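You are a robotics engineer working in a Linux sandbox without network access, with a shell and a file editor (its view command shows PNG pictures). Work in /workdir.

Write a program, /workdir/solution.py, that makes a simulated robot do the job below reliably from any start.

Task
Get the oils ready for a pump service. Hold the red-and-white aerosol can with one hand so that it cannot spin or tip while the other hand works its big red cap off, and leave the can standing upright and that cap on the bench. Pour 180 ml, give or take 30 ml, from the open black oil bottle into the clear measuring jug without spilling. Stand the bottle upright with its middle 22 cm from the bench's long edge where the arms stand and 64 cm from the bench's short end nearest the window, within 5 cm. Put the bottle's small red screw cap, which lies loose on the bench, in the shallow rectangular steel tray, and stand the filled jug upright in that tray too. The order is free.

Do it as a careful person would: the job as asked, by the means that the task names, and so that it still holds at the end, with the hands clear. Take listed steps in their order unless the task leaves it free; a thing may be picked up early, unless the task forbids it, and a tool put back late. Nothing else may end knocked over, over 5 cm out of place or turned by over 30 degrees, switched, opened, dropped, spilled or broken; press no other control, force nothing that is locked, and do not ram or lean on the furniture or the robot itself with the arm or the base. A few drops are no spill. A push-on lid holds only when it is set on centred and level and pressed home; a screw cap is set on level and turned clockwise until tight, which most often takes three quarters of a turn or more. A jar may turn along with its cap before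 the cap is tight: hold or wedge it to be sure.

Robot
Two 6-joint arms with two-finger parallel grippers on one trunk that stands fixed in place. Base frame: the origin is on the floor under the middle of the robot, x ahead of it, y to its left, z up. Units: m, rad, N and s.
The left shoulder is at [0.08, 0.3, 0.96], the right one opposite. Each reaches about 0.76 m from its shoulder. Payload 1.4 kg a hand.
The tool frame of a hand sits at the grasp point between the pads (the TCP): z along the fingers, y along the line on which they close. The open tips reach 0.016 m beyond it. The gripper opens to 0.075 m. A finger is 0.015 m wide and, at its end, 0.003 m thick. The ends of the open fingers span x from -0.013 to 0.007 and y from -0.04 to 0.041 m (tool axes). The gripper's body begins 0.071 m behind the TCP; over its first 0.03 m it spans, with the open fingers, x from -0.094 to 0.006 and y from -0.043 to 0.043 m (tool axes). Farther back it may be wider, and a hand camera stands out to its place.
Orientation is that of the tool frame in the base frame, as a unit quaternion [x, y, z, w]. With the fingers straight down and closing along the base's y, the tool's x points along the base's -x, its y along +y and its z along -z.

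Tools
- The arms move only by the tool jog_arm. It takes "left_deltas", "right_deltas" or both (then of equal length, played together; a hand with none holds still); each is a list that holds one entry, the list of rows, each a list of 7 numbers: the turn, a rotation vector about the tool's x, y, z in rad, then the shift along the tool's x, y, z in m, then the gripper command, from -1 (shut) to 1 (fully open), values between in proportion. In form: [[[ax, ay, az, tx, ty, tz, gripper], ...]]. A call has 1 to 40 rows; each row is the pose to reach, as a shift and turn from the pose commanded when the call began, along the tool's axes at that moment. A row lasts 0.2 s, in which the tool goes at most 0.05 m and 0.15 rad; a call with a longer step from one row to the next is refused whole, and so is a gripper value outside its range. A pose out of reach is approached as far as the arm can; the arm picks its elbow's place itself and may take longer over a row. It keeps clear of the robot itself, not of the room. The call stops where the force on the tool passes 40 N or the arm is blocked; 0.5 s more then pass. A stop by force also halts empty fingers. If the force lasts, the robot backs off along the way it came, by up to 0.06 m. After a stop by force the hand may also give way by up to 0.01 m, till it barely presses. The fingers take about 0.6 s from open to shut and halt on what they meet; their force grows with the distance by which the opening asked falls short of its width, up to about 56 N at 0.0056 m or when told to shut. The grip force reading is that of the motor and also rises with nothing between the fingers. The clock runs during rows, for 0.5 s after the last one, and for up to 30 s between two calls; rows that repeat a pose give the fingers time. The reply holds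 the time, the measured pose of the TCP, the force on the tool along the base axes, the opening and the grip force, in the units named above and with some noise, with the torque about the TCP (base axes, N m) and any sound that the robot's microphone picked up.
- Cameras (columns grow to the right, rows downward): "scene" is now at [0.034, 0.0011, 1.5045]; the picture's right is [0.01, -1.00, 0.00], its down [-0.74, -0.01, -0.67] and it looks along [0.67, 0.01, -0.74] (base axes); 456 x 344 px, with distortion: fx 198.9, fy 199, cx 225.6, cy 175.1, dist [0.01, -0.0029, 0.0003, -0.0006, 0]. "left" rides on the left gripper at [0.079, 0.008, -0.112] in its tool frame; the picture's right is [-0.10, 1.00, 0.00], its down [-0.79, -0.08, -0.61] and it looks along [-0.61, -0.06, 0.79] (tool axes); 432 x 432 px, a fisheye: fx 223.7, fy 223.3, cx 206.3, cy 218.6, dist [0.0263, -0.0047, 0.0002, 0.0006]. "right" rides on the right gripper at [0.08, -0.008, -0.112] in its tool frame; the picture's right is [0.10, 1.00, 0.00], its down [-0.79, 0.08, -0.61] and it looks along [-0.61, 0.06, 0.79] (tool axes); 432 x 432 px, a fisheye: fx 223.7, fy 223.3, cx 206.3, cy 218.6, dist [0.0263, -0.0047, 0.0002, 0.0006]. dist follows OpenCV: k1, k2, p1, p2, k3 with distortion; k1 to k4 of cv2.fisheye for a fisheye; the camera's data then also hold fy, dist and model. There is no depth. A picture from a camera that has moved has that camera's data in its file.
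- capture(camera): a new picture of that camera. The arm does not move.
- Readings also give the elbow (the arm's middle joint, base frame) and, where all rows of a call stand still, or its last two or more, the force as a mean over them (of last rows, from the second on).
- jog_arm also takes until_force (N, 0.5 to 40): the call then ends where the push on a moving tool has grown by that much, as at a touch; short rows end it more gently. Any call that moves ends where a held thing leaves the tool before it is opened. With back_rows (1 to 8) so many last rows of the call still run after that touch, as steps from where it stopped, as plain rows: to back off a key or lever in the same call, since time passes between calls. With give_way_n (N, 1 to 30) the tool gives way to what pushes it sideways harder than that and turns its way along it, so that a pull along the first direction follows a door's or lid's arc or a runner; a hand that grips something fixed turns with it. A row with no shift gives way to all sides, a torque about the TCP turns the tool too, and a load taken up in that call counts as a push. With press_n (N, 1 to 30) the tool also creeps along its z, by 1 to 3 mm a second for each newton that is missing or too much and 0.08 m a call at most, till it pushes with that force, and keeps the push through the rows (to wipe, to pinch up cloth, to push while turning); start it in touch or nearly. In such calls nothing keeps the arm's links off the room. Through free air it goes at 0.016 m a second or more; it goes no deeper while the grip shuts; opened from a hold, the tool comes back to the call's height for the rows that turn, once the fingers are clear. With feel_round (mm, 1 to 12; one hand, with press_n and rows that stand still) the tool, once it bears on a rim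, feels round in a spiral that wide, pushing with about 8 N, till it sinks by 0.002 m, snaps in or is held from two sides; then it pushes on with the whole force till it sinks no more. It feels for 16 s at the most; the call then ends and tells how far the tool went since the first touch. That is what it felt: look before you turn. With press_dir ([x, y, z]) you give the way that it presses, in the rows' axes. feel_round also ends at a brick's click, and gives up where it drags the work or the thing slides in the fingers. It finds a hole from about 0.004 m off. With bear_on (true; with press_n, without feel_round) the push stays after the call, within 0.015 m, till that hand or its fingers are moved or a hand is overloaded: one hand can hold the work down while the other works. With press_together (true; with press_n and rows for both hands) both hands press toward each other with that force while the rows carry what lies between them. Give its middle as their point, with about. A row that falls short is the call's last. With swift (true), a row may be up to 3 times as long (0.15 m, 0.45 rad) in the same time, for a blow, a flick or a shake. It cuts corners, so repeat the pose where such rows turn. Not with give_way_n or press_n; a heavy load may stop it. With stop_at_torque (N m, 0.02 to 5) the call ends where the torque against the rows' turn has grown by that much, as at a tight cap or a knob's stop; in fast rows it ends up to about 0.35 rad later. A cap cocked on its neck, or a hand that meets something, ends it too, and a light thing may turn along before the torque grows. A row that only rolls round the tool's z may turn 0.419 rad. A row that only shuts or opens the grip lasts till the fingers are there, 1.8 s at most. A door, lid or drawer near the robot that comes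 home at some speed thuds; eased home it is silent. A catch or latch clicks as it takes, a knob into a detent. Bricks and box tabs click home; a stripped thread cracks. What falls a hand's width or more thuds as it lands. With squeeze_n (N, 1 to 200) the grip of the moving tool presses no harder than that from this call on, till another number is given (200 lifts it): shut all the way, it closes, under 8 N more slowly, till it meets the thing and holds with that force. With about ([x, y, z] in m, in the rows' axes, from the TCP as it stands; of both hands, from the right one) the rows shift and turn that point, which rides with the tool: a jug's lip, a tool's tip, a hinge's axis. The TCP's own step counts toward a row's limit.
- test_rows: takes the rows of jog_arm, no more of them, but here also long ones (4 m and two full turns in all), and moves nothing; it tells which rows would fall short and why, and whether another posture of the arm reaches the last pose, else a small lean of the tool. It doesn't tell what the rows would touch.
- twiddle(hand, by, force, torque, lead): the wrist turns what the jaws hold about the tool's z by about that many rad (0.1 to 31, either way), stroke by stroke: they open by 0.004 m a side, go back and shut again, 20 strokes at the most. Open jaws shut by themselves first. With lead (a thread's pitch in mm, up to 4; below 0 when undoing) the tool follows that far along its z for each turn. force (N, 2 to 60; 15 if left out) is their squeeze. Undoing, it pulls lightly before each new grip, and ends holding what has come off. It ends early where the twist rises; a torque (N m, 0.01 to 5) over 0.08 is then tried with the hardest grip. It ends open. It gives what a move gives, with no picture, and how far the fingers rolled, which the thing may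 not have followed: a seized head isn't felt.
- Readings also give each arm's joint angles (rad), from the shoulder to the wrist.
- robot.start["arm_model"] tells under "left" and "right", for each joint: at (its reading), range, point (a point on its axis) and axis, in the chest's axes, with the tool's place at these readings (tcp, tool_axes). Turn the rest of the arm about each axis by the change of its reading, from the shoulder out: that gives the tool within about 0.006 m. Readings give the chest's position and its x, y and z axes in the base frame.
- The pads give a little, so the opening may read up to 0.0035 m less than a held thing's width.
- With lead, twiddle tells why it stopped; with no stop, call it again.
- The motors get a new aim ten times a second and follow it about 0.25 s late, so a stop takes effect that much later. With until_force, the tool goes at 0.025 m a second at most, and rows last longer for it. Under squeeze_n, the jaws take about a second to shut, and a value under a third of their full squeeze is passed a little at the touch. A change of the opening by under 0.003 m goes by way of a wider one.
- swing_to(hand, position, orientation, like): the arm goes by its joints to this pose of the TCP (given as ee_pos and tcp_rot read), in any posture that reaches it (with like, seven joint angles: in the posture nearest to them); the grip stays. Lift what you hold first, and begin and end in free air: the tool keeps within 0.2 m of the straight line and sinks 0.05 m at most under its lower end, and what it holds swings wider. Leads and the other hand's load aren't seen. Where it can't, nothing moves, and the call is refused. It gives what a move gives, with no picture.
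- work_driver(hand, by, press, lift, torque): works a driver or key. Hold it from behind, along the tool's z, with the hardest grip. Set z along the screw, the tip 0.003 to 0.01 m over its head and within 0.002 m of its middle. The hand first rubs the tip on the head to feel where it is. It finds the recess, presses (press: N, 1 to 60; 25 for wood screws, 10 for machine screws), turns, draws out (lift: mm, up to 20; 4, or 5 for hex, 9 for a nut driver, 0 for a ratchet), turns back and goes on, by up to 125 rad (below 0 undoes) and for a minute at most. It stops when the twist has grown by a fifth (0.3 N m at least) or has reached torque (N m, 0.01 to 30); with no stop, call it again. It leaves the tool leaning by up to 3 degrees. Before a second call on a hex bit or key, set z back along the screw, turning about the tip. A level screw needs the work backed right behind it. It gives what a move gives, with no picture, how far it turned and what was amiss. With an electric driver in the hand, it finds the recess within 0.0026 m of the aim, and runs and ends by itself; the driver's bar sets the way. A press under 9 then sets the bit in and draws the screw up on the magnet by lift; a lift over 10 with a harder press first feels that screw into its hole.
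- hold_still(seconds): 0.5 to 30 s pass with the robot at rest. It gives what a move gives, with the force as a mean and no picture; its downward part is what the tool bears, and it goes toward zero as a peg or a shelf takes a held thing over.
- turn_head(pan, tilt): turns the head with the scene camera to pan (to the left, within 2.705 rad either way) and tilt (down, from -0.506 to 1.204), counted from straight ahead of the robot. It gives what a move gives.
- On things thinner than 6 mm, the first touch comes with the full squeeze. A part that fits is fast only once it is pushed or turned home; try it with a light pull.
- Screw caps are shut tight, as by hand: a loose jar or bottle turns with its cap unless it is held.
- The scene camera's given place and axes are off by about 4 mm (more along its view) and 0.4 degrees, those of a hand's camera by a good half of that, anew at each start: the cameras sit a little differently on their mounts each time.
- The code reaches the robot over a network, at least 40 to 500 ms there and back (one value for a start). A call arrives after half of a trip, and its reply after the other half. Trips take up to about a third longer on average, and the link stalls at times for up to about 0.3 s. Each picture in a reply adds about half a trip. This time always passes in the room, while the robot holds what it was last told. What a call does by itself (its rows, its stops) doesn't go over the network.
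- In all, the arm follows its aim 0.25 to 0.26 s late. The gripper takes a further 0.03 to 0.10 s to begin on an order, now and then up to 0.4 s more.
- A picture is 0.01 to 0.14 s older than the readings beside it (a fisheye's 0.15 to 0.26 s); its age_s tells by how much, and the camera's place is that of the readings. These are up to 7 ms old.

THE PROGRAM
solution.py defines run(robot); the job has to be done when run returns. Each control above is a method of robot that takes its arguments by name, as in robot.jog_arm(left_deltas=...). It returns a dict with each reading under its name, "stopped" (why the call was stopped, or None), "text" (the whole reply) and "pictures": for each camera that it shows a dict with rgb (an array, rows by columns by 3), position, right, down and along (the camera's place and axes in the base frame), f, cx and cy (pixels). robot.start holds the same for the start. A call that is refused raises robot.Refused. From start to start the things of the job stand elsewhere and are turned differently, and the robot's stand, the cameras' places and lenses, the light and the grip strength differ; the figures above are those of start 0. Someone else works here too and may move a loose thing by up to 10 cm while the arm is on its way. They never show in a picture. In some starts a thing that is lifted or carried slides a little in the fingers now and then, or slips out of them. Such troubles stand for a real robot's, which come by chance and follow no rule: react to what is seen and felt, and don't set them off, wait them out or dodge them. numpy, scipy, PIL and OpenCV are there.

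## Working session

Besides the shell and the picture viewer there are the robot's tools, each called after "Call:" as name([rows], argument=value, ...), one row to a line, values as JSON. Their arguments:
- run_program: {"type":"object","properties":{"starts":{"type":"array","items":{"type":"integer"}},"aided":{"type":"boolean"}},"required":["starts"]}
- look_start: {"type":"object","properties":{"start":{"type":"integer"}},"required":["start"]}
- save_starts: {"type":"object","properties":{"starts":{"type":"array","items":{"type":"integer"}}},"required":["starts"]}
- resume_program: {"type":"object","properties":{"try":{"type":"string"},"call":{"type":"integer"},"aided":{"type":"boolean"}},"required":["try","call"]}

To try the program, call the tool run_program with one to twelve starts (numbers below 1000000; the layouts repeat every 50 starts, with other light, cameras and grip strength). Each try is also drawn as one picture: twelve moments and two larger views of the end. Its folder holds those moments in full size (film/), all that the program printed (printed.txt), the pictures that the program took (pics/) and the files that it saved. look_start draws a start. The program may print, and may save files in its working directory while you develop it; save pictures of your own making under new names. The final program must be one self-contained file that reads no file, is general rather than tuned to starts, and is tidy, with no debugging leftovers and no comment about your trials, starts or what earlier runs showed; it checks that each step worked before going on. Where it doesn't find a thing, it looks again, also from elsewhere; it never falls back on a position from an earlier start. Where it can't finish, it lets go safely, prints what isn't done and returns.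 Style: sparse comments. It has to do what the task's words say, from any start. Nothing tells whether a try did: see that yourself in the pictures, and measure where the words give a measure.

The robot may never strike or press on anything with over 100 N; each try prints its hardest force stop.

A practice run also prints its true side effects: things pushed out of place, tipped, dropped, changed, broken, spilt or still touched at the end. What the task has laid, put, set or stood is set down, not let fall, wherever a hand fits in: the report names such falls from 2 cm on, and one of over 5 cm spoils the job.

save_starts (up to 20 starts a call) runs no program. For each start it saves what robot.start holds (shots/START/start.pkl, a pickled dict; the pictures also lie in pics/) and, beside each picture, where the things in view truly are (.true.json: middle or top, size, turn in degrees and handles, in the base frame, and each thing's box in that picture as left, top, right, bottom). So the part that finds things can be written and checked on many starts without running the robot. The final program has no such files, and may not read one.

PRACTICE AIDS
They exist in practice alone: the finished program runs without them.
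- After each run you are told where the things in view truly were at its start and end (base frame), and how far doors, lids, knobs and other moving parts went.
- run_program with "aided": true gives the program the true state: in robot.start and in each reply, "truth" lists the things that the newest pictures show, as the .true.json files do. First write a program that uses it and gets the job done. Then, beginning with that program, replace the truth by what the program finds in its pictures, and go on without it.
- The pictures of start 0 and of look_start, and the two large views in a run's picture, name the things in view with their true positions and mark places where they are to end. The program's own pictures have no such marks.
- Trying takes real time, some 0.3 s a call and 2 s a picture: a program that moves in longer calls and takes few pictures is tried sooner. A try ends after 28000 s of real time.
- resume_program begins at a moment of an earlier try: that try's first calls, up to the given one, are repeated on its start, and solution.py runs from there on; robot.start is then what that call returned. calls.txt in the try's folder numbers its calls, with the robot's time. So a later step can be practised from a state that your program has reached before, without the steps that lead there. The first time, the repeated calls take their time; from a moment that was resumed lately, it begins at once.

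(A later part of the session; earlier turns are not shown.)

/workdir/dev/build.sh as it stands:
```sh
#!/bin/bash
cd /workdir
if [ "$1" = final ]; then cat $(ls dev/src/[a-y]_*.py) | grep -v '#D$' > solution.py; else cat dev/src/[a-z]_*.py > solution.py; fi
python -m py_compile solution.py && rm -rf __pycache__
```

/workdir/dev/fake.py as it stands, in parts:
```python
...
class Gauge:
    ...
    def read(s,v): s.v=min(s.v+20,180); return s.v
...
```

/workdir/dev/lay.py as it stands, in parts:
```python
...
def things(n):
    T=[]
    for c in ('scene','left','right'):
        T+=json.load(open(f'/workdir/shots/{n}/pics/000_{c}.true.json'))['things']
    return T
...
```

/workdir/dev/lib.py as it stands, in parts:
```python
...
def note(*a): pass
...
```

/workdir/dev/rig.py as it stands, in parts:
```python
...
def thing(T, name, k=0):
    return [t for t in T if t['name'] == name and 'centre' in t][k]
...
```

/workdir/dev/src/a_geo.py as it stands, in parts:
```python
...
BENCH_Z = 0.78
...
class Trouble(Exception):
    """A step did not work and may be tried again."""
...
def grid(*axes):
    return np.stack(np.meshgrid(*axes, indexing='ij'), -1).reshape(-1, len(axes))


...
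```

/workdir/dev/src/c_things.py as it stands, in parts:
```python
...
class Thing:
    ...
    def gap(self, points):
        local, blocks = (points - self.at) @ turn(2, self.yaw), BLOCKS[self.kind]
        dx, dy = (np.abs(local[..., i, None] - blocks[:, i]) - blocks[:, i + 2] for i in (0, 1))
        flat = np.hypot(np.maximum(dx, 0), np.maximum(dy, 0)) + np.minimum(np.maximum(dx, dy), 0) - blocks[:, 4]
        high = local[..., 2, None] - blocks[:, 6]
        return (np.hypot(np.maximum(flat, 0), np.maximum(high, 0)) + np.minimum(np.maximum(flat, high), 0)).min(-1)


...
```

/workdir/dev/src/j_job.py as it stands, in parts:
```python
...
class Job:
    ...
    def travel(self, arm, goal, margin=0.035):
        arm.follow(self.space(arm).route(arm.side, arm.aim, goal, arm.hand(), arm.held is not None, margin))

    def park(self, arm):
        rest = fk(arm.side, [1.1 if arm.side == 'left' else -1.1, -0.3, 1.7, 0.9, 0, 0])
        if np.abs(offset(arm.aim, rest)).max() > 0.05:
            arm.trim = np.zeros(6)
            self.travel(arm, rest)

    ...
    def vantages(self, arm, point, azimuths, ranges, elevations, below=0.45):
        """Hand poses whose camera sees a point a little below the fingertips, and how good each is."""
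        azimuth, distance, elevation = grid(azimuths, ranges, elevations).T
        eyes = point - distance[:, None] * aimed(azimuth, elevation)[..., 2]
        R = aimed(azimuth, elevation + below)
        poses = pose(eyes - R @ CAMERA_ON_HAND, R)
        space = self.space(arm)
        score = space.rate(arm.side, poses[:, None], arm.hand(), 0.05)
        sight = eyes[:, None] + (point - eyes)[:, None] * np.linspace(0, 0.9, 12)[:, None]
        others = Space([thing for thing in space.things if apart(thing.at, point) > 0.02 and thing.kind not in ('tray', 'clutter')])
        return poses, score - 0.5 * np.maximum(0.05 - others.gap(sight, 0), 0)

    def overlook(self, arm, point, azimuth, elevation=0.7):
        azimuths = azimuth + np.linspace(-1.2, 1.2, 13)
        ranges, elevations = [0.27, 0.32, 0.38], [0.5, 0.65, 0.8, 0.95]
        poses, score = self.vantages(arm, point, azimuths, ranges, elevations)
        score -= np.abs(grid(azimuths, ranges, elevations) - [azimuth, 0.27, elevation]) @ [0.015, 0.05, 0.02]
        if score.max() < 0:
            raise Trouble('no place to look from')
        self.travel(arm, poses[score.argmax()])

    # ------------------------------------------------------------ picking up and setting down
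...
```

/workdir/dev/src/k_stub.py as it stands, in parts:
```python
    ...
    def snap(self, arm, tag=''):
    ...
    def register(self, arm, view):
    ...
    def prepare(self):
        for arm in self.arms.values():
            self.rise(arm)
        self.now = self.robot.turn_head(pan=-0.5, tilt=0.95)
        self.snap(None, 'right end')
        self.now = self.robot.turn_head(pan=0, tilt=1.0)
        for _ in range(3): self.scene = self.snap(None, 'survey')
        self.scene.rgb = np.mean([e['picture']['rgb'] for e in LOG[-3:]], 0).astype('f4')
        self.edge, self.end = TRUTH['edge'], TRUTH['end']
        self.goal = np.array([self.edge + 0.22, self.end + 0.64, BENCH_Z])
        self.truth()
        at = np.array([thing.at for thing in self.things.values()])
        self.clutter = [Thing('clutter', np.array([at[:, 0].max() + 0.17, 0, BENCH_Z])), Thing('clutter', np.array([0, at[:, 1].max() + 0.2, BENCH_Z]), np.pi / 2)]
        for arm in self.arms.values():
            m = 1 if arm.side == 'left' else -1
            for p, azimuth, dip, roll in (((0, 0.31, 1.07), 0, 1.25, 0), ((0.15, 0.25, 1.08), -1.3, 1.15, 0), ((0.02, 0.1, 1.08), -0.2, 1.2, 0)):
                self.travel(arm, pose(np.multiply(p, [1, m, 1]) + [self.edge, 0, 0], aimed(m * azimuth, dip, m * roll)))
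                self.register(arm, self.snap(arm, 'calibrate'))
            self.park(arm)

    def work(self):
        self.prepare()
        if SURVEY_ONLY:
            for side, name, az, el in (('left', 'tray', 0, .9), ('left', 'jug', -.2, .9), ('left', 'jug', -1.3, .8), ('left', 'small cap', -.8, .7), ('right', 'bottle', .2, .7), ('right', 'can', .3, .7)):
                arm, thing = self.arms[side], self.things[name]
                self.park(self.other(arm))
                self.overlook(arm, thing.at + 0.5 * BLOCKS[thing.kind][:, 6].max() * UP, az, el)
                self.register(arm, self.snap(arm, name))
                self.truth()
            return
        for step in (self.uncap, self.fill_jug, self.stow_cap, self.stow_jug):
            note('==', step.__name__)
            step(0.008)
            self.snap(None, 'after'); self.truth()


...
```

Call:
run_program(starts=[52,53,54,55,56,57,58,59,60,61,62,63], aided=true)

```text
start 52: the program ran to its end; ended at 26 s after 12 calls; force stops 0; side effects: none; picture: runs/011_start52/film.png
truly, at the start (base frame, m): penetrating oil can middle [0.474, -0.224, 0.861], turned 111.0 degrees; motor oil bottle middle [0.566, -0.049, 0.891], turned -27.0 degrees; measuring jug middle [0.594, 0.113, 0.852], turned 90.0 degrees; front strip of the bench top [0.465, -0.04, 0.78], turned -90.0 degrees; lid middle [0.45, 0.02, 0.791], turned -90.0 degrees; steel parts tray middle [0.423, 0.235, 0.791], turned -107.0 degrees; steel parts tray top [0.423, 0.235, 0.782], turned -107.0 degrees; lid middle [0.474, -0.224, 0.933], turned 111.0 degrees; 24 mm spanner middle [0.63, -0.372, 0.787], turned -88.0 degrees; short T-spanner middle [0.694, 0.51, 0.786], turned 18.0 degrees; loose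 clutch middle [0.796, 0.321, 0.785], turned -90.0 degrees; clutch rotor middle [0.575, 0.675, 0.84], turned to -0.0 degrees (shut 0.0, open 360.0); stripped engine middle [0.601, 0.697, 0.844], turned -90.0 degrees
truly, at the end (base frame, m): penetrating oil can middle [0.474, -0.224, 0.861], turned 111.0 degrees; motor oil bottle middle [0.566, -0.049, 0.891], turned -27.0 degrees; measuring jug middle [0.594, 0.113, 0.852], turned 90.0 degrees; front strip of the bench top [0.465, -0.04, 0.78], turned -90.0 degrees; lid middle [0.45, 0.02, 0.791], turned -90.0 degrees; steel parts tray middle [0.423, 0.235, 0.791], turned -107.0 degrees; steel parts tray top [0.423, 0.235, 0.782], turned -107.0 degrees
truly, parts that move: clutch rotor turns from 0 (shut) to 360 (open) degrees: -0 at the start, -0 to -0 on the way, -0 at the end

start 53: the program ran to its end; ended at 25 s after 12 calls; force stops 0; side effects: none; picture: runs/011_start53/film.png
truly, at the start (base frame, m): penetrating oil can middle [0.48, -0.274, 0.861], turned -121.0 degrees; motor oil bottle middle [0.507, -0.13, 0.891], turned -120.0 degrees; measuring jug middle [0.52, 0.065, 0.852], turned -90.0 degrees; front strip of the bench top [0.465, -0.09, 0.78], turned -90.0 degrees; lid middle [0.45, -0.03, 0.791], turned -90.0 degrees; steel parts tray middle [0.428, 0.279, 0.791], turned -143.0 degrees; steel parts tray top [0.428, 0.279, 0.782], turned -143.0 degrees; lid middle [0.48, -0.274, 0.933], turned -121.0 degrees; short T-spanner middle [0.694, 0.46, 0.786], turned 18.0 degrees; 24 mm spanner middle [0.63, -0.422, 0.787], turned -88.0 degrees; clutch rotor middle [0.575, 0.625, 0.84], turned to -0.0 degrees (shut 0.0, open 360.0); stripped engine middle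 [0.601, 0.647, 0.844], turned -90.0 degrees; primer bulb middle [0.545, 0.688, 0.873], slid to -0.0 (shut 0.0, open 0.006); loose clutch middle [0.796, 0.271, 0.785], turned -90.0 degrees
truly, at the end (base frame, m): penetrating oil can middle [0.48, -0.274, 0.861], turned -121.0 degrees; motor oil bottle middle [0.507, -0.13, 0.891], turned -120.0 degrees; measuring jug middle [0.52, 0.065, 0.852], turned -90.0 degrees; front strip of the bench top [0.465, -0.09, 0.78], turned -90.0 degrees; lid middle [0.45, -0.03, 0.791], turned -90.0 degrees; steel parts tray middle [0.428, 0.279, 0.791], turned -143.0 degrees; steel parts tray top [0.428, 0.279, 0.782], turned -143.0 degrees
truly, parts that move: clutch rotor turns from 0 (shut) to 360 (open) degrees: -0 at the start, -0 to -0 on the way, -0 at the end; primer bulb slides from 0 (shut) to 6 (open) mm: -0 at the start, -0 to -0 on the way, -0 at the end

start 54: the program ran to its end; ended at 26 s after 12 calls; force stops 0; side effects: none; picture: runs/011_start54/film.png
truly, at the start (base frame, m): penetrating oil can middle [0.583, -0.255, 0.861], turned 109.0 degrees; motor oil bottle middle [0.599, -0.114, 0.891], turned 0.0 degrees; measuring jug middle [0.504, 0.027, 0.852], turned 5.0 degrees; front strip of the bench top [0.515, -0.14, 0.78], turned -90.0 degrees; lid middle [0.5, -0.08, 0.791], turned -90.0 degrees; steel parts tray middle [0.474, 0.222, 0.791], turned -170.0 degrees; steel parts tray top [0.474, 0.222, 0.782], turned -170.0 degrees; lid middle [0.583, -0.255, 0.933], turned 109.0 degrees; 24 mm spanner middle [0.68, -0.472, 0.787], turned -88.0 degrees; clutch rotor middle [0.625, 0.575, 0.84], turned to -0.0 degrees (shut 0.0, open 360.0); short T-spanner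 middle [0.744, 0.41, 0.786], turned 18.0 degrees; primer bulb middle [0.595, 0.638, 0.873], slid to -0.0 (shut 0.0, open 0.006); stripped engine middle [0.651, 0.597, 0.844], turned -90.0 degrees; choke lever middle [0.637, 0.671, 0.893], turned to 0.0 degrees (shut 0.0, open 60.0)
truly, at the end (base frame, m): penetrating oil can middle [0.583, -0.255, 0.861], turned 109.0 degrees; motor oil bottle middle [0.599, -0.114, 0.891], turned 0.0 degrees; measuring jug middle [0.504, 0.027, 0.852], turned 5.0 degrees; front strip of the bench top [0.515, -0.14, 0.78], turned -90.0 degrees; lid middle [0.5, -0.08, 0.791], turned -90.0 degrees; steel parts tray middle [0.474, 0.222, 0.791], turned -170.0 degrees; steel parts tray top [0.474, 0.222, 0.782], turned -170.0 degrees; clutch rotor middle [0.625, 0.575, 0.84], turned to -0.0 degrees (shut 0.0, open 360.0); primer bulb middle [0.595, 0.638, 0.873], slid to -0.0 (shut 0.0, open 0.006); stripped engine middle [0.651, 0.597, 0.844], turned -90.0 degrees
truly, parts that move: clutch rotor turns from 0 (shut) to 360 (open) degrees: -0 at the start, -0 to -0 on the way, -0 at the end; primer bulb slides from 0 (shut) to 6 (open) mm: -0 at the start, -0 to -0 on the way, -0 at the end; choke lever turns from 0 (shut) to 60 (open) degrees: 0 at the start, 0 to 0 on the way, 0 at the end

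start 55: the program ran to its end; ended at 25 s after 12 calls; force stops 0; side effects: none; picture: runs/011_start55/film.png
truly, at the start (base frame, m): penetrating oil can middle [0.491, -0.299, 0.861], turned -8.0 degrees; motor oil bottle middle [0.593, -0.132, 0.891], turned 49.0 degrees; measuring jug middle [0.499, 0.086, 0.852], turned -12.0 degrees; front strip of the bench top [0.465, -0.09, 0.78], turned -90.0 degrees; lid middle [0.45, -0.03, 0.791], turned -90.0 degrees; steel parts tray middle [0.446, 0.297, 0.791], turned -167.0 degrees; steel parts tray top [0.446, 0.297, 0.782], turned -167.0 degrees; lid middle [0.491, -0.299, 0.933], turned -8.0 degrees; short T-spanner middle [0.694, 0.46, 0.786], turned 18.0 degrees; 24 mm spanner middle [0.63, -0.422, 0.787], turned -88.0 degrees; clutch rotor middle [0.575, 0.625, 0.84], turned to -0.0 degrees (shut 0.0, open 360.0); stripped engine middle [0.601, 0.647, 0.844], turned -90.0 degrees; loose clutch middle [0.796, 0.271, 0.785], turned -90.0 degrees; primer bulb middle [0.545, 0.688, 0.873], slid to -0.0 (shut 0.0, open 0.006)
truly, at the end (base frame, m): penetrating oil can middle [0.491, -0.299, 0.861], turned -8.0 degrees; motor oil bottle middle [0.593, -0.132, 0.891], turned 49.0 degrees; measuring jug middle [0.499, 0.086, 0.852], turned -12.0 degrees; front strip of the bench top [0.465, -0.09, 0.78], turned -90.0 degrees; lid middle [0.45, -0.03, 0.791], turned -90.0 degrees; steel parts tray middle [0.446, 0.297, 0.791], turned -167.0 degrees; steel parts tray top [0.446, 0.297, 0.782], turned -167.0 degrees
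truly, parts that move: clutch rotor turns from 0 (shut) to 360 (open) degrees: -0 at the start, -0 to -0 on the way, -0 at the end; primer bulb slides from 0 (shut) to 6 (open) mm: -0 at the start, -0 to -0 on the way, -0 at the end

start 56: the program ran to its end; ended at 26 s after 12 calls; force stops 0; side effects: none; picture: runs/011_start56/film.png
truly, at the start (base frame, m): penetrating oil can middle [0.418, -0.169, 0.861], turned -169.0 degrees; motor oil bottle middle [0.668, -0.159, 0.891], turned 16.0 degrees; measuring jug middle [0.491, 0.11, 0.852], turned 21.0 degrees; front strip of the bench top [0.515, -0.09, 0.78], turned -90.0 degrees; lid middle [0.5, -0.03, 0.791], turned -90.0 degrees; steel parts tray middle [0.486, 0.305, 0.791], turned 7.0 degrees; steel parts tray top [0.486, 0.305, 0.782], turned 7.0 degrees; lid middle [0.418, -0.169, 0.933], turned -169.0 degrees; 24 mm spanner middle [0.68, -0.422, 0.787], turned -88.0 degrees; short T-spanner middle [0.744, 0.46, 0.786], turned 18.0 degrees; clutch rotor middle [0.625, 0.625, 0.84], turned to -0.0 degrees (shut 0.0, open 360.0); stripped engine middle [0.651, 0.647, 0.844], turned -90.0 degrees; primer bulb middle [0.595, 0.688, 0.873], slid to -0.0 (shut 0.0, open 0.006)
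truly, at the end (base frame, m): penetrating oil can middle [0.418, -0.169, 0.861], turned -169.0 degrees; motor oil bottle middle [0.668, -0.159, 0.891], turned 16.0 degrees; measuring jug middle [0.491, 0.11, 0.852], turned 21.0 degrees; front strip of the bench top [0.515, -0.09, 0.78], turned -90.0 degrees; lid middle [0.5, -0.03, 0.791], turned -90.0 degrees; steel parts tray middle [0.486, 0.305, 0.791], turned 7.0 degrees; steel parts tray top [0.486, 0.305, 0.782], turned 7.0 degrees
truly, parts that move: clutch rotor turns from 0 (shut) to 360 (open) degrees: -0 at the start, -0 to -0 on the way, -0 at the end; primer bulb slides from 0 (shut) to 6 (open) mm: -0 at the start, -0 to -0 on the way, -0 at the end

start 57: the program ran to its end; ended at 32 s after 12 calls; force stops 0; side effects: none; picture: runs/011_start57/film.png
truly, at the start (base frame, m): penetrating oil can middle [0.425, -0.192, 0.861], turned -115.0 degrees; motor oil bottle middle [0.596, -0.131, 0.891], turned 177.0 degrees; measuring jug middle [0.536, 0.056, 0.852], turned 98.0 degrees; front strip of the bench top [0.465, -0.14, 0.78], turned -90.0 degrees; lid middle [0.45, -0.08, 0.791], turned -90.0 degrees; steel parts tray middle [0.456, 0.278, 0.791], turned 114.0 degrees; steel parts tray top [0.456, 0.278, 0.782], turned 114.0 degrees; lid middle [0.425, -0.192, 0.933], turned -115.0 degrees; 24 mm spanner middle [0.63, -0.472, 0.787], turned -88.0 degrees; short T-spanner middle [0.694, 0.41, 0.786], turned 18.0 degrees; clutch rotor middle [0.575, 0.575, 0.84], turned to -0.0 degrees (shut 0.0, open 360.0); stripped engine middle [0.601, 0.597, 0.844], turned -90.0 degrees; primer bulb middle [0.545, 0.638, 0.873], slid to -0.0 (shut 0.0, open 0.006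); choke lever middle [0.587, 0.671, 0.893], turned to 0.0 degrees (shut 0.0, open 60.0); loose clutch middle [0.796, 0.221, 0.785], turned -90.0 degrees
truly, at the end (base frame, m): penetrating oil can middle [0.425, -0.192, 0.861], turned -115.0 degrees; motor oil bottle middle [0.596, -0.131, 0.891], turned 177.0 degrees; measuring jug middle [0.536, 0.056, 0.852], turned 98.0 degrees; front strip of the bench top [0.465, -0.14, 0.78], turned -90.0 degrees; lid middle [0.45, -0.08, 0.791], turned -90.0 degrees; steel parts tray middle [0.456, 0.278, 0.791], turned 114.0 degrees; steel parts tray top [0.456, 0.278, 0.782], turned 114.0 degrees; clutch rotor middle [0.575, 0.575, 0.84], turned to -0.0 degrees (shut 0.0, open 360.0); primer bulb middle [0.545, 0.638, 0.873], slid to -0.0 (shut 0.0, open 0.006); stripped engine middle [0.601, 0.597, 0.844], turned -90.0 degrees
truly, parts that move: clutch rotor turns from 0 (shut) to 360 (open) degrees: -0 at the start, -0 to -0 on the way, -0 at the end; primer bulb slides from 0 (shut) to 6 (open) mm: -0 at the start, -0 to -0 on the way, -0 at the end; choke lever turns from 0 (shut) to 60 (open) degrees: 0 at the start, 0 to 0 on the way, 0 at the end

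start 58: the program ran to its end; ended at 26 s after 12 calls; force stops 0; side effects: none; picture: runs/011_start58/film.png
truly, at the start (base frame, m): penetrating oil can middle [0.435, -0.209, 0.861], turned 46.0 degrees; motor oil bottle middle [0.575, -0.173, 0.891], turned -131.0 degrees; measuring jug middle [0.52, 0.015, 0.852], turned -90.0 degrees; front strip of the bench top [0.465, -0.14, 0.78], turned -90.0 degrees; lid middle [0.45, -0.08, 0.791], turned -90.0 degrees; steel parts tray middle [0.457, 0.228, 0.791], turned 13.0 degrees; steel parts tray top [0.457, 0.228, 0.782], turned 13.0 degrees; lid middle [0.435, -0.209, 0.933], turned 46.0 degrees; short T-spanner middle [0.694, 0.41, 0.786], turned 18.0 degrees; clutch rotor middle [0.575, 0.575, 0.84], turned to -0.0 degrees (shut 0.0, open 360.0); stripped engine middle [0.601, 0.597, 0.844], turned -90.0 degrees; primer bulb middle [0.545, 0.638, 0.873], slid to -0.0 (shut 0.0, open 0.006); 24 mm spanner middle [0.63, -0.472, 0.787], turned -88.0 degrees; choke lever middle [0.587, 0.671, 0.893], turned to 0.0 degrees (shut 0.0, open 60.0); loose clutch middle [0.796, 0.221, 0.785], turned -90.0 degrees
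truly, at the end (base frame, m): penetrating oil can middle [0.435, -0.209, 0.861], turned 46.0 degrees; motor oil bottle middle [0.575, -0.173, 0.891], turned -131.0 degrees; measuring jug middle [0.52, 0.015, 0.852], turned -90.0 degrees; front strip of the bench top [0.465, -0.14, 0.78], turned -90.0 degrees; lid middle [0.45, -0.08, 0.791], turned -90.0 degrees; steel parts tray middle [0.457, 0.228, 0.791], turned 13.0 degrees; steel parts tray top [0.457, 0.228, 0.782], turned 13.0 degrees; clutch rotor middle [0.575, 0.575, 0.84], turned to -0.0 degrees (shut 0.0, open 360.0); primer bulb middle [0.545, 0.638, 0.873], slid to -0.0 (shut 0.0, open 0.006); stripped engine middle [0.601, 0.597, 0.844], turned -90.0 degrees
truly, parts that move: clutch rotor turns from 0 (shut) to 360 (open) degrees: -0 at the start, -0 to -0 on the way, -0 at the end; primer bulb slides from 0 (shut) to 6 (open) mm: -0 at the start, -0 to -0 on the way, -0 at the end; choke lever turns from 0 (shut) to 60 (open) degrees: 0 at the start, 0 to 0 on the way, 0 at the end

start 59: the program ran to its end; ended at 27 s after 12 calls; force stops 0; side effects: none; picture: runs/011_start59/film.png
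truly, at the start (base frame, m): penetrating oil can middle [0.531, -0.292, 0.861], turned 12.0 degrees; motor oil bottle middle [0.404, -0.081, 0.891], turned 0.0 degrees; measuring jug middle [0.58, 0.109, 0.852], turned 99.0 degrees; front strip of the bench top [0.465, -0.04, 0.78], turned -90.0 degrees; lid middle [0.45, 0.02, 0.791], turned -90.0 degrees; steel parts tray middle [0.498, 0.431, 0.791], turned -87.0 degrees; steel parts tray top [0.498, 0.431, 0.782], turned -87.0 degrees; lid middle [0.531, -0.292, 0.933], turned 12.0 degrees; 24 mm spanner middle [0.63, -0.372, 0.787], turned -88.0 degrees; short T-spanner middle [0.694, 0.51, 0.786], turned 18.0 degrees; loose clutch middle [0.796, 0.321, 0.785], turned -90.0 degrees; clutch rotor middle [0.575, 0.675, 0.84], turned to -0.0 degrees (shut 0.0, open 360.0); stripped engine middle [0.601, 0.697, 0.844], turned -90.0 degrees
truly, at the end (base frame, m): penetrating oil can middle [0.531, -0.292, 0.861], turned 12.0 degrees; motor oil bottle middle [0.404, -0.081, 0.891], turned 0.0 degrees; measuring jug middle [0.58, 0.109, 0.852], turned 99.0 degrees; front strip of the bench top [0.465, -0.04, 0.78], turned -90.0 degrees; lid middle [0.45, 0.02, 0.791], turned -90.0 degrees; steel parts tray middle [0.498, 0.431, 0.791], turned -87.0 degrees; steel parts tray top [0.498, 0.431, 0.782], turned -87.0 degrees
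truly, parts that move: clutch rotor turns from 0 (shut) to 360 (open) degrees: -0 at the start, -0 to -0 on the way, -0 at the end; primer bulb slides from 0 (shut) to 6 (open) mm: -0 at the start, -0 to -0 on the way, -0 at the end

start 60: the program ran to its end; ended at 27 s after 12 calls; force stops 0; side effects: none; picture: runs/011_start60/film.png
truly, at the start (base frame, m): penetrating oil can middle [0.506, -0.21, 0.861], turned -101.0 degrees; motor oil bottle middle [0.619, -0.15, 0.891], turned -57.0 degrees; measuring jug middle [0.557, 0.076, 0.852], turned 94.0 degrees; front strip of the bench top [0.465, -0.09, 0.78], turned -90.0 degrees; lid middle [0.45, -0.03, 0.791], turned -90.0 degrees; steel parts tray middle [0.526, 0.278, 0.791], turned 180.0 degrees; steel parts tray top [0.526, 0.278, 0.782], turned 180.0 degrees; lid middle [0.506, -0.21, 0.933], turned -101.0 degrees; short T-spanner middle [0.694, 0.46, 0.786], turned 18.0 degrees; 24 mm spanner middle [0.63, -0.422, 0.787], turned -88.0 degrees; clutch rotor middle [0.575, 0.625, 0.84], turned to -0.0 degrees (shut 0.0, open 360.0); stripped engine middle [0.601, 0.647, 0.844], turned -90.0 degrees; loose clutch middle [0.796, 0.271, 0.785], turned -90.0 degrees; primer bulb middle [0.545, 0.688, 0.873], slid to -0.0 (shut 0.0, open 0.006)
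truly, at the end (base frame, m): penetrating oil can middle [0.506, -0.21, 0.861], turned -101.0 degrees; motor oil bottle middle [0.619, -0.15, 0.891], turned -57.0 degrees; measuring jug middle [0.557, 0.076, 0.852], turned 94.0 degrees; front strip of the bench top [0.465, -0.09, 0.78], turned -90.0 degrees; lid middle [0.45, -0.03, 0.791], turned -90.0 degrees; steel parts tray middle [0.526, 0.278, 0.791], turned 180.0 degrees; steel parts tray top [0.526, 0.278, 0.782], turned 180.0 degrees
truly, parts that move: clutch rotor turns from 0 (shut) to 360 (open) degrees: -0 at the start, -0 to -0 on the way, -0 at the end; primer bulb slides from 0 (shut) to 6 (open) mm: -0 at the start, -0 to -0 on the way, -0 at the end

start 61: the program ran to its end; ended at 26 s after 12 calls; force stops 0; side effects: none; picture: runs/011_start61/film.png
truly, at the start (base frame, m): penetrating oil can middle [0.464, -0.374, 0.861], turned -81.0 degrees; motor oil bottle middle [0.522, -0.195, 0.891], turned 4.0 degrees; measuring jug middle [0.645, 0.054, 0.852], turned -2.0 degrees; front strip of the bench top [0.515, -0.14, 0.78], turned -90.0 degrees; lid middle [0.5, -0.08, 0.791], turned -90.0 degrees; steel parts tray middle [0.484, 0.304, 0.791], turned -33.0 degrees; steel parts tray top [0.484, 0.304, 0.782], turned -33.0 degrees; lid middle [0.464, -0.374, 0.933], turned -81.0 degrees; clutch rotor middle [0.625, 0.575, 0.84], turned to -0.0 degrees (shut 0.0, open 360.0); short T-spanner middle [0.744, 0.41, 0.786], turned 18.0 degrees; primer bulb middle [0.595, 0.638, 0.873], slid to -0.0 (shut 0.0, open 0.006); stripped engine middle [0.651, 0.597, 0.844], turned -90.0 degrees; 24 mm spanner middle [0.68, -0.472, 0.787], turned -88.0 degrees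; choke lever middle [0.637, 0.671, 0.893], turned to 0.0 degrees (shut 0.0, open 60.0)
truly, at the end (base frame, m): penetrating oil can middle [0.464, -0.374, 0.861], turned -81.0 degrees; motor oil bottle middle [0.522, -0.195, 0.891], turned 4.0 degrees; measuring jug middle [0.645, 0.054, 0.852], turned -2.0 degrees; front strip of the bench top [0.515, -0.14, 0.78], turned -90.0 degrees; lid middle [0.5, -0.08, 0.791], turned -90.0 degrees; steel parts tray middle [0.484, 0.304, 0.791], turned -33.0 degrees; steel parts tray top [0.484, 0.304, 0.782], turned -33.0 degrees; lid middle [0.464, -0.374, 0.933], turned -81.0 degrees; clutch rotor middle [0.625, 0.575, 0.84], turned to -0.0 degrees (shut 0.0, open 360.0); primer bulb middle [0.595, 0.638, 0.873], slid to -0.0 (shut 0.0, open 0.006); stripped engine middle [0.651, 0.597, 0.844], turned -90.0 degrees
truly, parts that move: clutch rotor turns from 0 (shut) to 360 (open) degrees: -0 at the start, -0 to -0 on the way, -0 at the end; primer bulb slides from 0 (shut) to 6 (open) mm: -0 at the start, -0 to -0 on the way, -0 at the end; choke lever turns from 0 (shut) to 60 (open) degrees: 0 at the start, 0 to 0 on the way, 0 at the end

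start 62: the program ran to its end; ended at 35 s after 14 calls; force stops 0; side effects: none; picture: runs/011_start62/film.png
truly, at the start (base frame, m): penetrating oil can middle [0.326, -0.291, 0.861], turned 2.0 degrees; motor oil bottle middle [0.431, -0.288, 0.891], turned -84.0 degrees; measuring jug middle [0.4, 0.075, 0.852], turned -169.0 degrees; front strip of the bench top [0.415, -0.14, 0.78], turned -90.0 degrees; lid middle [0.4, -0.08, 0.791], turned -90.0 degrees; steel parts tray middle [0.402, 0.306, 0.791], turned -60.0 degrees; steel parts tray top [0.402, 0.306, 0.782], turned -60.0 degrees; lid middle [0.326, -0.291, 0.933], turned 2.0 degrees; 24 mm spanner middle [0.58, -0.472, 0.787], turned -88.0 degrees; short T-spanner middle [0.644, 0.41, 0.786], turned 18.0 degrees; clutch rotor middle [0.525, 0.575, 0.84], turned to -0.0 degrees (shut 0.0, open 360.0); stripped engine middle [0.551, 0.597, 0.844], turned -90.0 degrees; primer bulb middle [0.495, 0.638, 0.873], slid to -0.0 (shut 0.0, open 0.006); loose clutch middle [0.746, 0.221, 0.785], turned -90.0 degrees; choke lever middle [0.537, 0.671, 0.893], turned to 0.0 degrees (shut 0.0, open 60.0); clutch drum middle [0.793, 0.364, 0.825], turned to 0.0 degrees (shut 0.0, open 360.0)
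truly, at the end (base frame, m): penetrating oil can middle [0.326, -0.291, 0.861], turned 2.0 degrees; motor oil bottle middle [0.431, -0.288, 0.891], turned -84.0 degrees; measuring jug middle [0.4, 0.075, 0.852], turned -169.0 degrees; front strip of the bench top [0.415, -0.14, 0.78], turned -90.0 degrees; lid middle [0.4, -0.08, 0.791], turned -90.0 degrees; steel parts tray middle [0.402, 0.306, 0.791], turned -60.0 degrees; steel parts tray top [0.402, 0.306, 0.782], turned -60.0 degrees; short T-spanner middle [0.644, 0.41, 0.786], turned 18.0 degrees; lid middle [0.326, -0.291, 0.933], turned 2.0 degrees; loose clutch middle [0.746, 0.221, 0.785], turned -90.0 degrees; green nozzle middle [0.744, 0.26, 0.784], turned -158.0 degrees; clutch rotor middle [0.525, 0.575, 0.84], turned to -0.0 degrees (shut 0.0, open 360.0); clutch drum middle [0.793, 0.364, 0.825], turned to 0.0 degrees (shut 0.0, open 360.0); stripped engine middle [0.551, 0.597, 0.844], turned -90.0 degrees
truly, parts that move: clutch rotor turns from 0 (shut) to 360 (open) degrees: -0 at the start, -0 to -0 on the way, -0 at the end; primer bulb slides from 0 (shut) to 6 (open) mm: -0 at the start, -0 to -0 on the way, -0 at the end; choke lever turns from 0 (shut) to 60 (open) degrees: 0 at the start, 0 to 0 on the way, 0 at the end; clutch drum turns from 0 (shut) to 360 (open) degrees: 0 at the start, 0 to 0 on the way, 0 at the end

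start 63: the program ran to its end; ended at 27 s after 12 calls; force stops 0; side effects: none; picture: runs/011_start63/film.png
truly, at the start (base frame, m): penetrating oil can middle [0.526, -0.232, 0.861], turned 75.0 degrees; motor oil bottle middle [0.397, -0.088, 0.891], turned 152.0 degrees; measuring jug middle [0.515, 0.17, 0.852], turned 172.0 degrees; front strip of the bench top [0.465, -0.04, 0.78], turned -90.0 degrees; lid middle [0.45, 0.02, 0.791], turned -90.0 degrees; steel parts tray middle [0.475, 0.404, 0.791], turned -64.0 degrees; steel parts tray top [0.475, 0.404, 0.782], turned -64.0 degrees; lid middle [0.526, -0.232, 0.933], turned 75.0 degrees; 24 mm spanner middle [0.63, -0.372, 0.787], turned -88.0 degrees; short T-spanner middle [0.694, 0.51, 0.786], turned 18.0 degrees; loose clutch middle [0.796, 0.321, 0.785], turned -90.0 degrees; clutch rotor middle [0.575, 0.675, 0.84], turned to -0.0 degrees (shut 0.0, open 360.0); stripped engine middle [0.601, 0.697, 0.844], turned -90.0 degrees
truly, at the end (base frame, m): penetrating oil can middle [0.526, -0.232, 0.861], turned 75.0 degrees; motor oil bottle middle [0.397, -0.088, 0.891], turned 152.0 degrees; measuring jug middle [0.515, 0.17, 0.852], turned 172.0 degrees; front strip of the bench top [0.465, -0.04, 0.78], turned -90.0 degrees; lid middle [0.45, 0.02, 0.791], turned -90.0 degrees; steel parts tray middle [0.475, 0.404, 0.791], turned -64.0 degrees; steel parts tray top [0.475, 0.404, 0.782], turned -64.0 degrees
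truly, parts that move: clutch rotor turns from 0 (shut) to 360 (open) degrees: -0 at the start, -0 to -0 on the way, -0 at the end
```

```bash
cd /workdir && tail -22 runs/011_start52/log.txt | cut -c1-200; for r in runs/011_start*; do echo $r $(tail -4 $r/log.txt | grep -v '^cpu' | tr '\n' ' ' | cut -c1-200); done
```

```text
register left [-7.5 4.1 -0.4 0.9 -2.6 1.0]
Traceback (most recent call last):
  File "solution.py", line 1228, in run
    plain_run(robot)
    ~~~~~~~~~^^^^^^^
  File "solution.py", line 1180, in run
    Job(robot).work()
    ~~~~~~~~~~~~~~~^^
  File "solution.py", line 1160, in work
    self.prepare()
    ~~~~~~~~~~~~^^
  File "solution.py", line 1155, in prepare
    self.travel(arm, pose(np.multiply(p, [1, m, 1]) + [self.edge, 0, 0], aimed(m * azimuth, dip, m * roll)))
    ~~~~~~~~~~~^^^^^^^^^^^^^^^^^^^^^^^^^^^^^^^^^^^^^^^^^^^^^^^^^^^^^^^^^^^^^^^^^^^^^^^^^^^^^^^^^^^^^^^^^^^^^
  File "solution.py", line 696, in travel
    arm.follow(self.space(arm).route(arm.side, arm.aim, goal, arm.hand(), arm.held is not None, margin))
               ~~~~~~~~~~~~~~~~~~~~~^^^^^^^^^^^^^^^^^^^^^^^^^^^^^^^^^^^^^^^^^^^^^^^^^^^^^^^^^^^^^^^^^^^
  File "solution.py", line 344, in route
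    raise Trouble('no free way for the arm')
<run_path>.Trouble: no free way for the arm

cpu 3.453
runs/011_start52 raise Trouble('no free way for the arm') <run_path>.Trouble: no free way for the arm
runs/011_start53 raise Trouble('no free way for the arm') <run_path>.Trouble: no free way for the arm
runs/011_start54 raise Trouble('no free way for the arm') <run_path>.Trouble: no free way for the arm
runs/011_start55 raise Trouble('no free way for the arm') <run_path>.Trouble: no free way for the arm
runs/011_start56 raise Trouble('no free way for the arm') <run_path>.Trouble: no free way for the arm
runs/011_start57 raise Trouble('no free way for the arm') <run_path>.Trouble: no free way for the arm
runs/011_start58 raise Trouble('no free way for the arm') <run_path>.Trouble: no free way for the arm
runs/011_start59 raise Trouble('no free way for the arm') <run_path>.Trouble: no free way for the arm
runs/011_start60 raise Trouble('no free way for the arm') <run_path>.Trouble: no free way for the arm
runs/011_start61 raise Trouble('no free way for the arm') <run_path>.Trouble: no free way for the arm
runs/011_start62 raise Trouble('no free way for the arm') <run_path>.Trouble: no free way for the arm
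runs/011_start63 raise Trouble('no free way for the arm') <run_path>.Trouble: no free way for the arm
```

```bash
cd /workdir && rm -rf runs/011_* && cat dev/fake.py && python - <<'E'
p='dev/src/k_stub.py'; s=open(p).read()
a=s.index("        at = np.array([thing.at for thing in self.things.values()])"); b=s.index("    def work(self):")
s=s[:a]+'''        self.clutter = [Thing('clutter', np.array([self.edge, 0, BENCH_Z]))]
        for arm, sign in zip(self.arms.values(), (1, -1)):
            for y, azimuth in ((0.3, 0), (0.06, -1.3), (0.08, -0.3)):
                self.overlook(arm, np.array([self.edge + 0.17, sign * y, BENCH_Z + 0.06]), sign * azimuth, 0.85, 0.33)
                self.register(arm, self.snap(arm, 'calibrate'))
            self.park(arm)
        at = np.array([thing.at for thing in self.things.values()])
        self.clutter = [Thing('clutter', np.array([at[:, 0].max() + 0.17, 0, BENCH_Z])), Thing('clutter', np.array([0, at[:, 1].max() + 0.2, BENCH_Z]), np.pi / 2)]

'''+s[b:]
open(p,'w').write(s)
p='dev/src/j_job.py'; s=open(p).read()
s=s.replace("azimuth, elevation=0.7):","azimuth, elevation=0.7, distance=0.27):").replace("[azimuth, 0.27, elevation])","[azimuth, distance, elevation])")
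s=s.replace("        self.travel(arm, poses[score.argmax()])\n","        note('overlook', grid(azimuths, ranges, elevations)[score.argmax()], score.max())  #D\n        self.travel(arm, poses[score.argmax()])\n")
open(p,'w').write(s)
E
dev/build.sh
```

```text
import sys,os,pickle,time; sys.path.insert(0,'/workdir/dev')
from lay import things
D='/tmp/fake'+(sys.argv[2] if len(sys.argv)>2 else ''); os.makedirs(D,exist_ok=True); os.chdir(D)
exec(open('/workdir/solution.py').read())
class Fake:
    def __init__(s,n):
        s.start=pickle.load(open(f'/workdir/shots/{n}/start.pkl','rb')); s.now=dict(s.start); s.T=things(n); s.first=True
        s.cmd={k:pose(s.now[k+'_ee_pos'],Rotation.from_quat(s.now[k+'_tcp_rot']).as_matrix()) for k in SIDES}
    def jog_arm(s,**kw):
        for k in SIDES:
            if k+'_deltas' in kw:
                rows=np.array(kw[k+'_deltas'][0]); T=s.cmd[k]=s.cmd[k]@pose(rows[-1,3:6],rot(rows[-1,:3])); q=ik(k,T); m=-1 if k=='left' else 1
                s.now=dict(s.now,clock=s.now['clock']+.2*len(rows)+.5,stopped=None)
                s.now[k+'_ee_pos']=T[:3,3]; s.now[k+'_tcp_rot']=Rotation.from_matrix(T[:3,:3]).as_quat(); s.now[k+'_joint angles']=[m*q[0],q[1],0,q[2],q[3],m*q[4]+np.pi/2,m*q[5]]
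                s.now[k+'_grip_width']=max((rows[-1,6]+1)/2*.075,W[0])
        return s.now
    def turn_head(s,**k): return s.now
    def capture(s,camera):
        r=dict(pictures=s.start['pictures'],truth=s.T if s.first else []); s.first=False; return r
W=[0]
for k in WEIGHT: WEIGHT[k]=0
ML_WEIGHT=0
Job.register=lambda *a:None
t0=Job.truth; Job.truth=lambda s:False if s.things else t0(s)
def spot(s,a,can): W[0]=.065; return can
Job.spot_cap=spot
c0=Job.close
def close(s,a,n,g,k): W[0]=g.width; c0(s,a,n,g,k); W[0]=0
Job.close=close
class Gauge:
    def __init__(s,*a): s.v=0
    def read(s,v): s.v=min(s.v+20,180); return s.v
for n in eval(sys.argv[1]):
    open('log.txt','w'); TRUTH.clear(); LOG.clear(); t=time.time(); r=Fake(n)
    try: plain_run(r); e=''
    except Trouble as x: e='TROUBLE '+str(x)+' '+'/'.join(f.name for f in traceback.extract_tb(x.__traceback__)[3:])
    L=[l.split() for l in open('log.txt')]
    print(n,'%.0fs'%(time.time()-t),'%.0f'%r.now['clock'],' '.join(f"{l[0][0]}{l[1][:3]}:{[1000*float(x) for x in l[1:4] if x.replace('.','').replace('-','').isdigit()][0]:.0f}" for l in L if l[0] in('grip','place','meet') or l[:2]==['pour','plan']),e,flush=True)
```

```bash
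cd /workdir && python dev/fake.py "range(2,14)" a; grep overlook /tmp/fakea/log.txt
```

```text
2 1s 93  
3 1s 93  
4 1s 98  
5 0s 22  TROUBLE no place to look from prepare/overlook
6 1s 104  
7 1s 94  
8 1s 95  
9 1s 92  
10 1s 101  
11 1s 94  
12 1s 102  
13 1s 92  
overlook [0.0 320.0 800.0] 0.0485
overlook [-500.0 320.0 800.0] 0.03261
overlook [-300.0 320.0 800.0] 0.03811
overlook [0.0 320.0 800.0] 0.04602
overlook [1100.0 380.0 800.0] 0.02566
overlook [1100.0 380.0 650.0] 0.0241
overlook [0.0 270.0 950.0] 0.049
overlook [-200.0 320.0 800.0] 0.0455
overlook [-1100.0 320.0 650.0] 0.0415
overlook [-800.0 320.0 800.0] 0.0436
overlook [200.0 320.0 650.0] 0.0465
overlook [300.0 270.0 650.0] 0.049
```

```bash
cd /workdir && python - <<'E'
p='dev/src/j_job.py'; s=open(p).read()
s=s.replace("return poses, score - 0.5 * np.maximum(0.05 - others.gap(sight, 0), 0)","return poses, np.where(score > 0.01, score - 0.5 * np.maximum(0.05 - others.gap(sight, 0), 0), -1)")
s=s.replace("        if score.max() < 0:\n            raise Trouble('no place to look from')","        if score.max() < -0.5:\n            raise Trouble('no place to look from')")
open(p,'w').write(s)
E
dev/build.sh;  python dev/fake.py "range(40)" a | grep -c TROU
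```

```text
0
```

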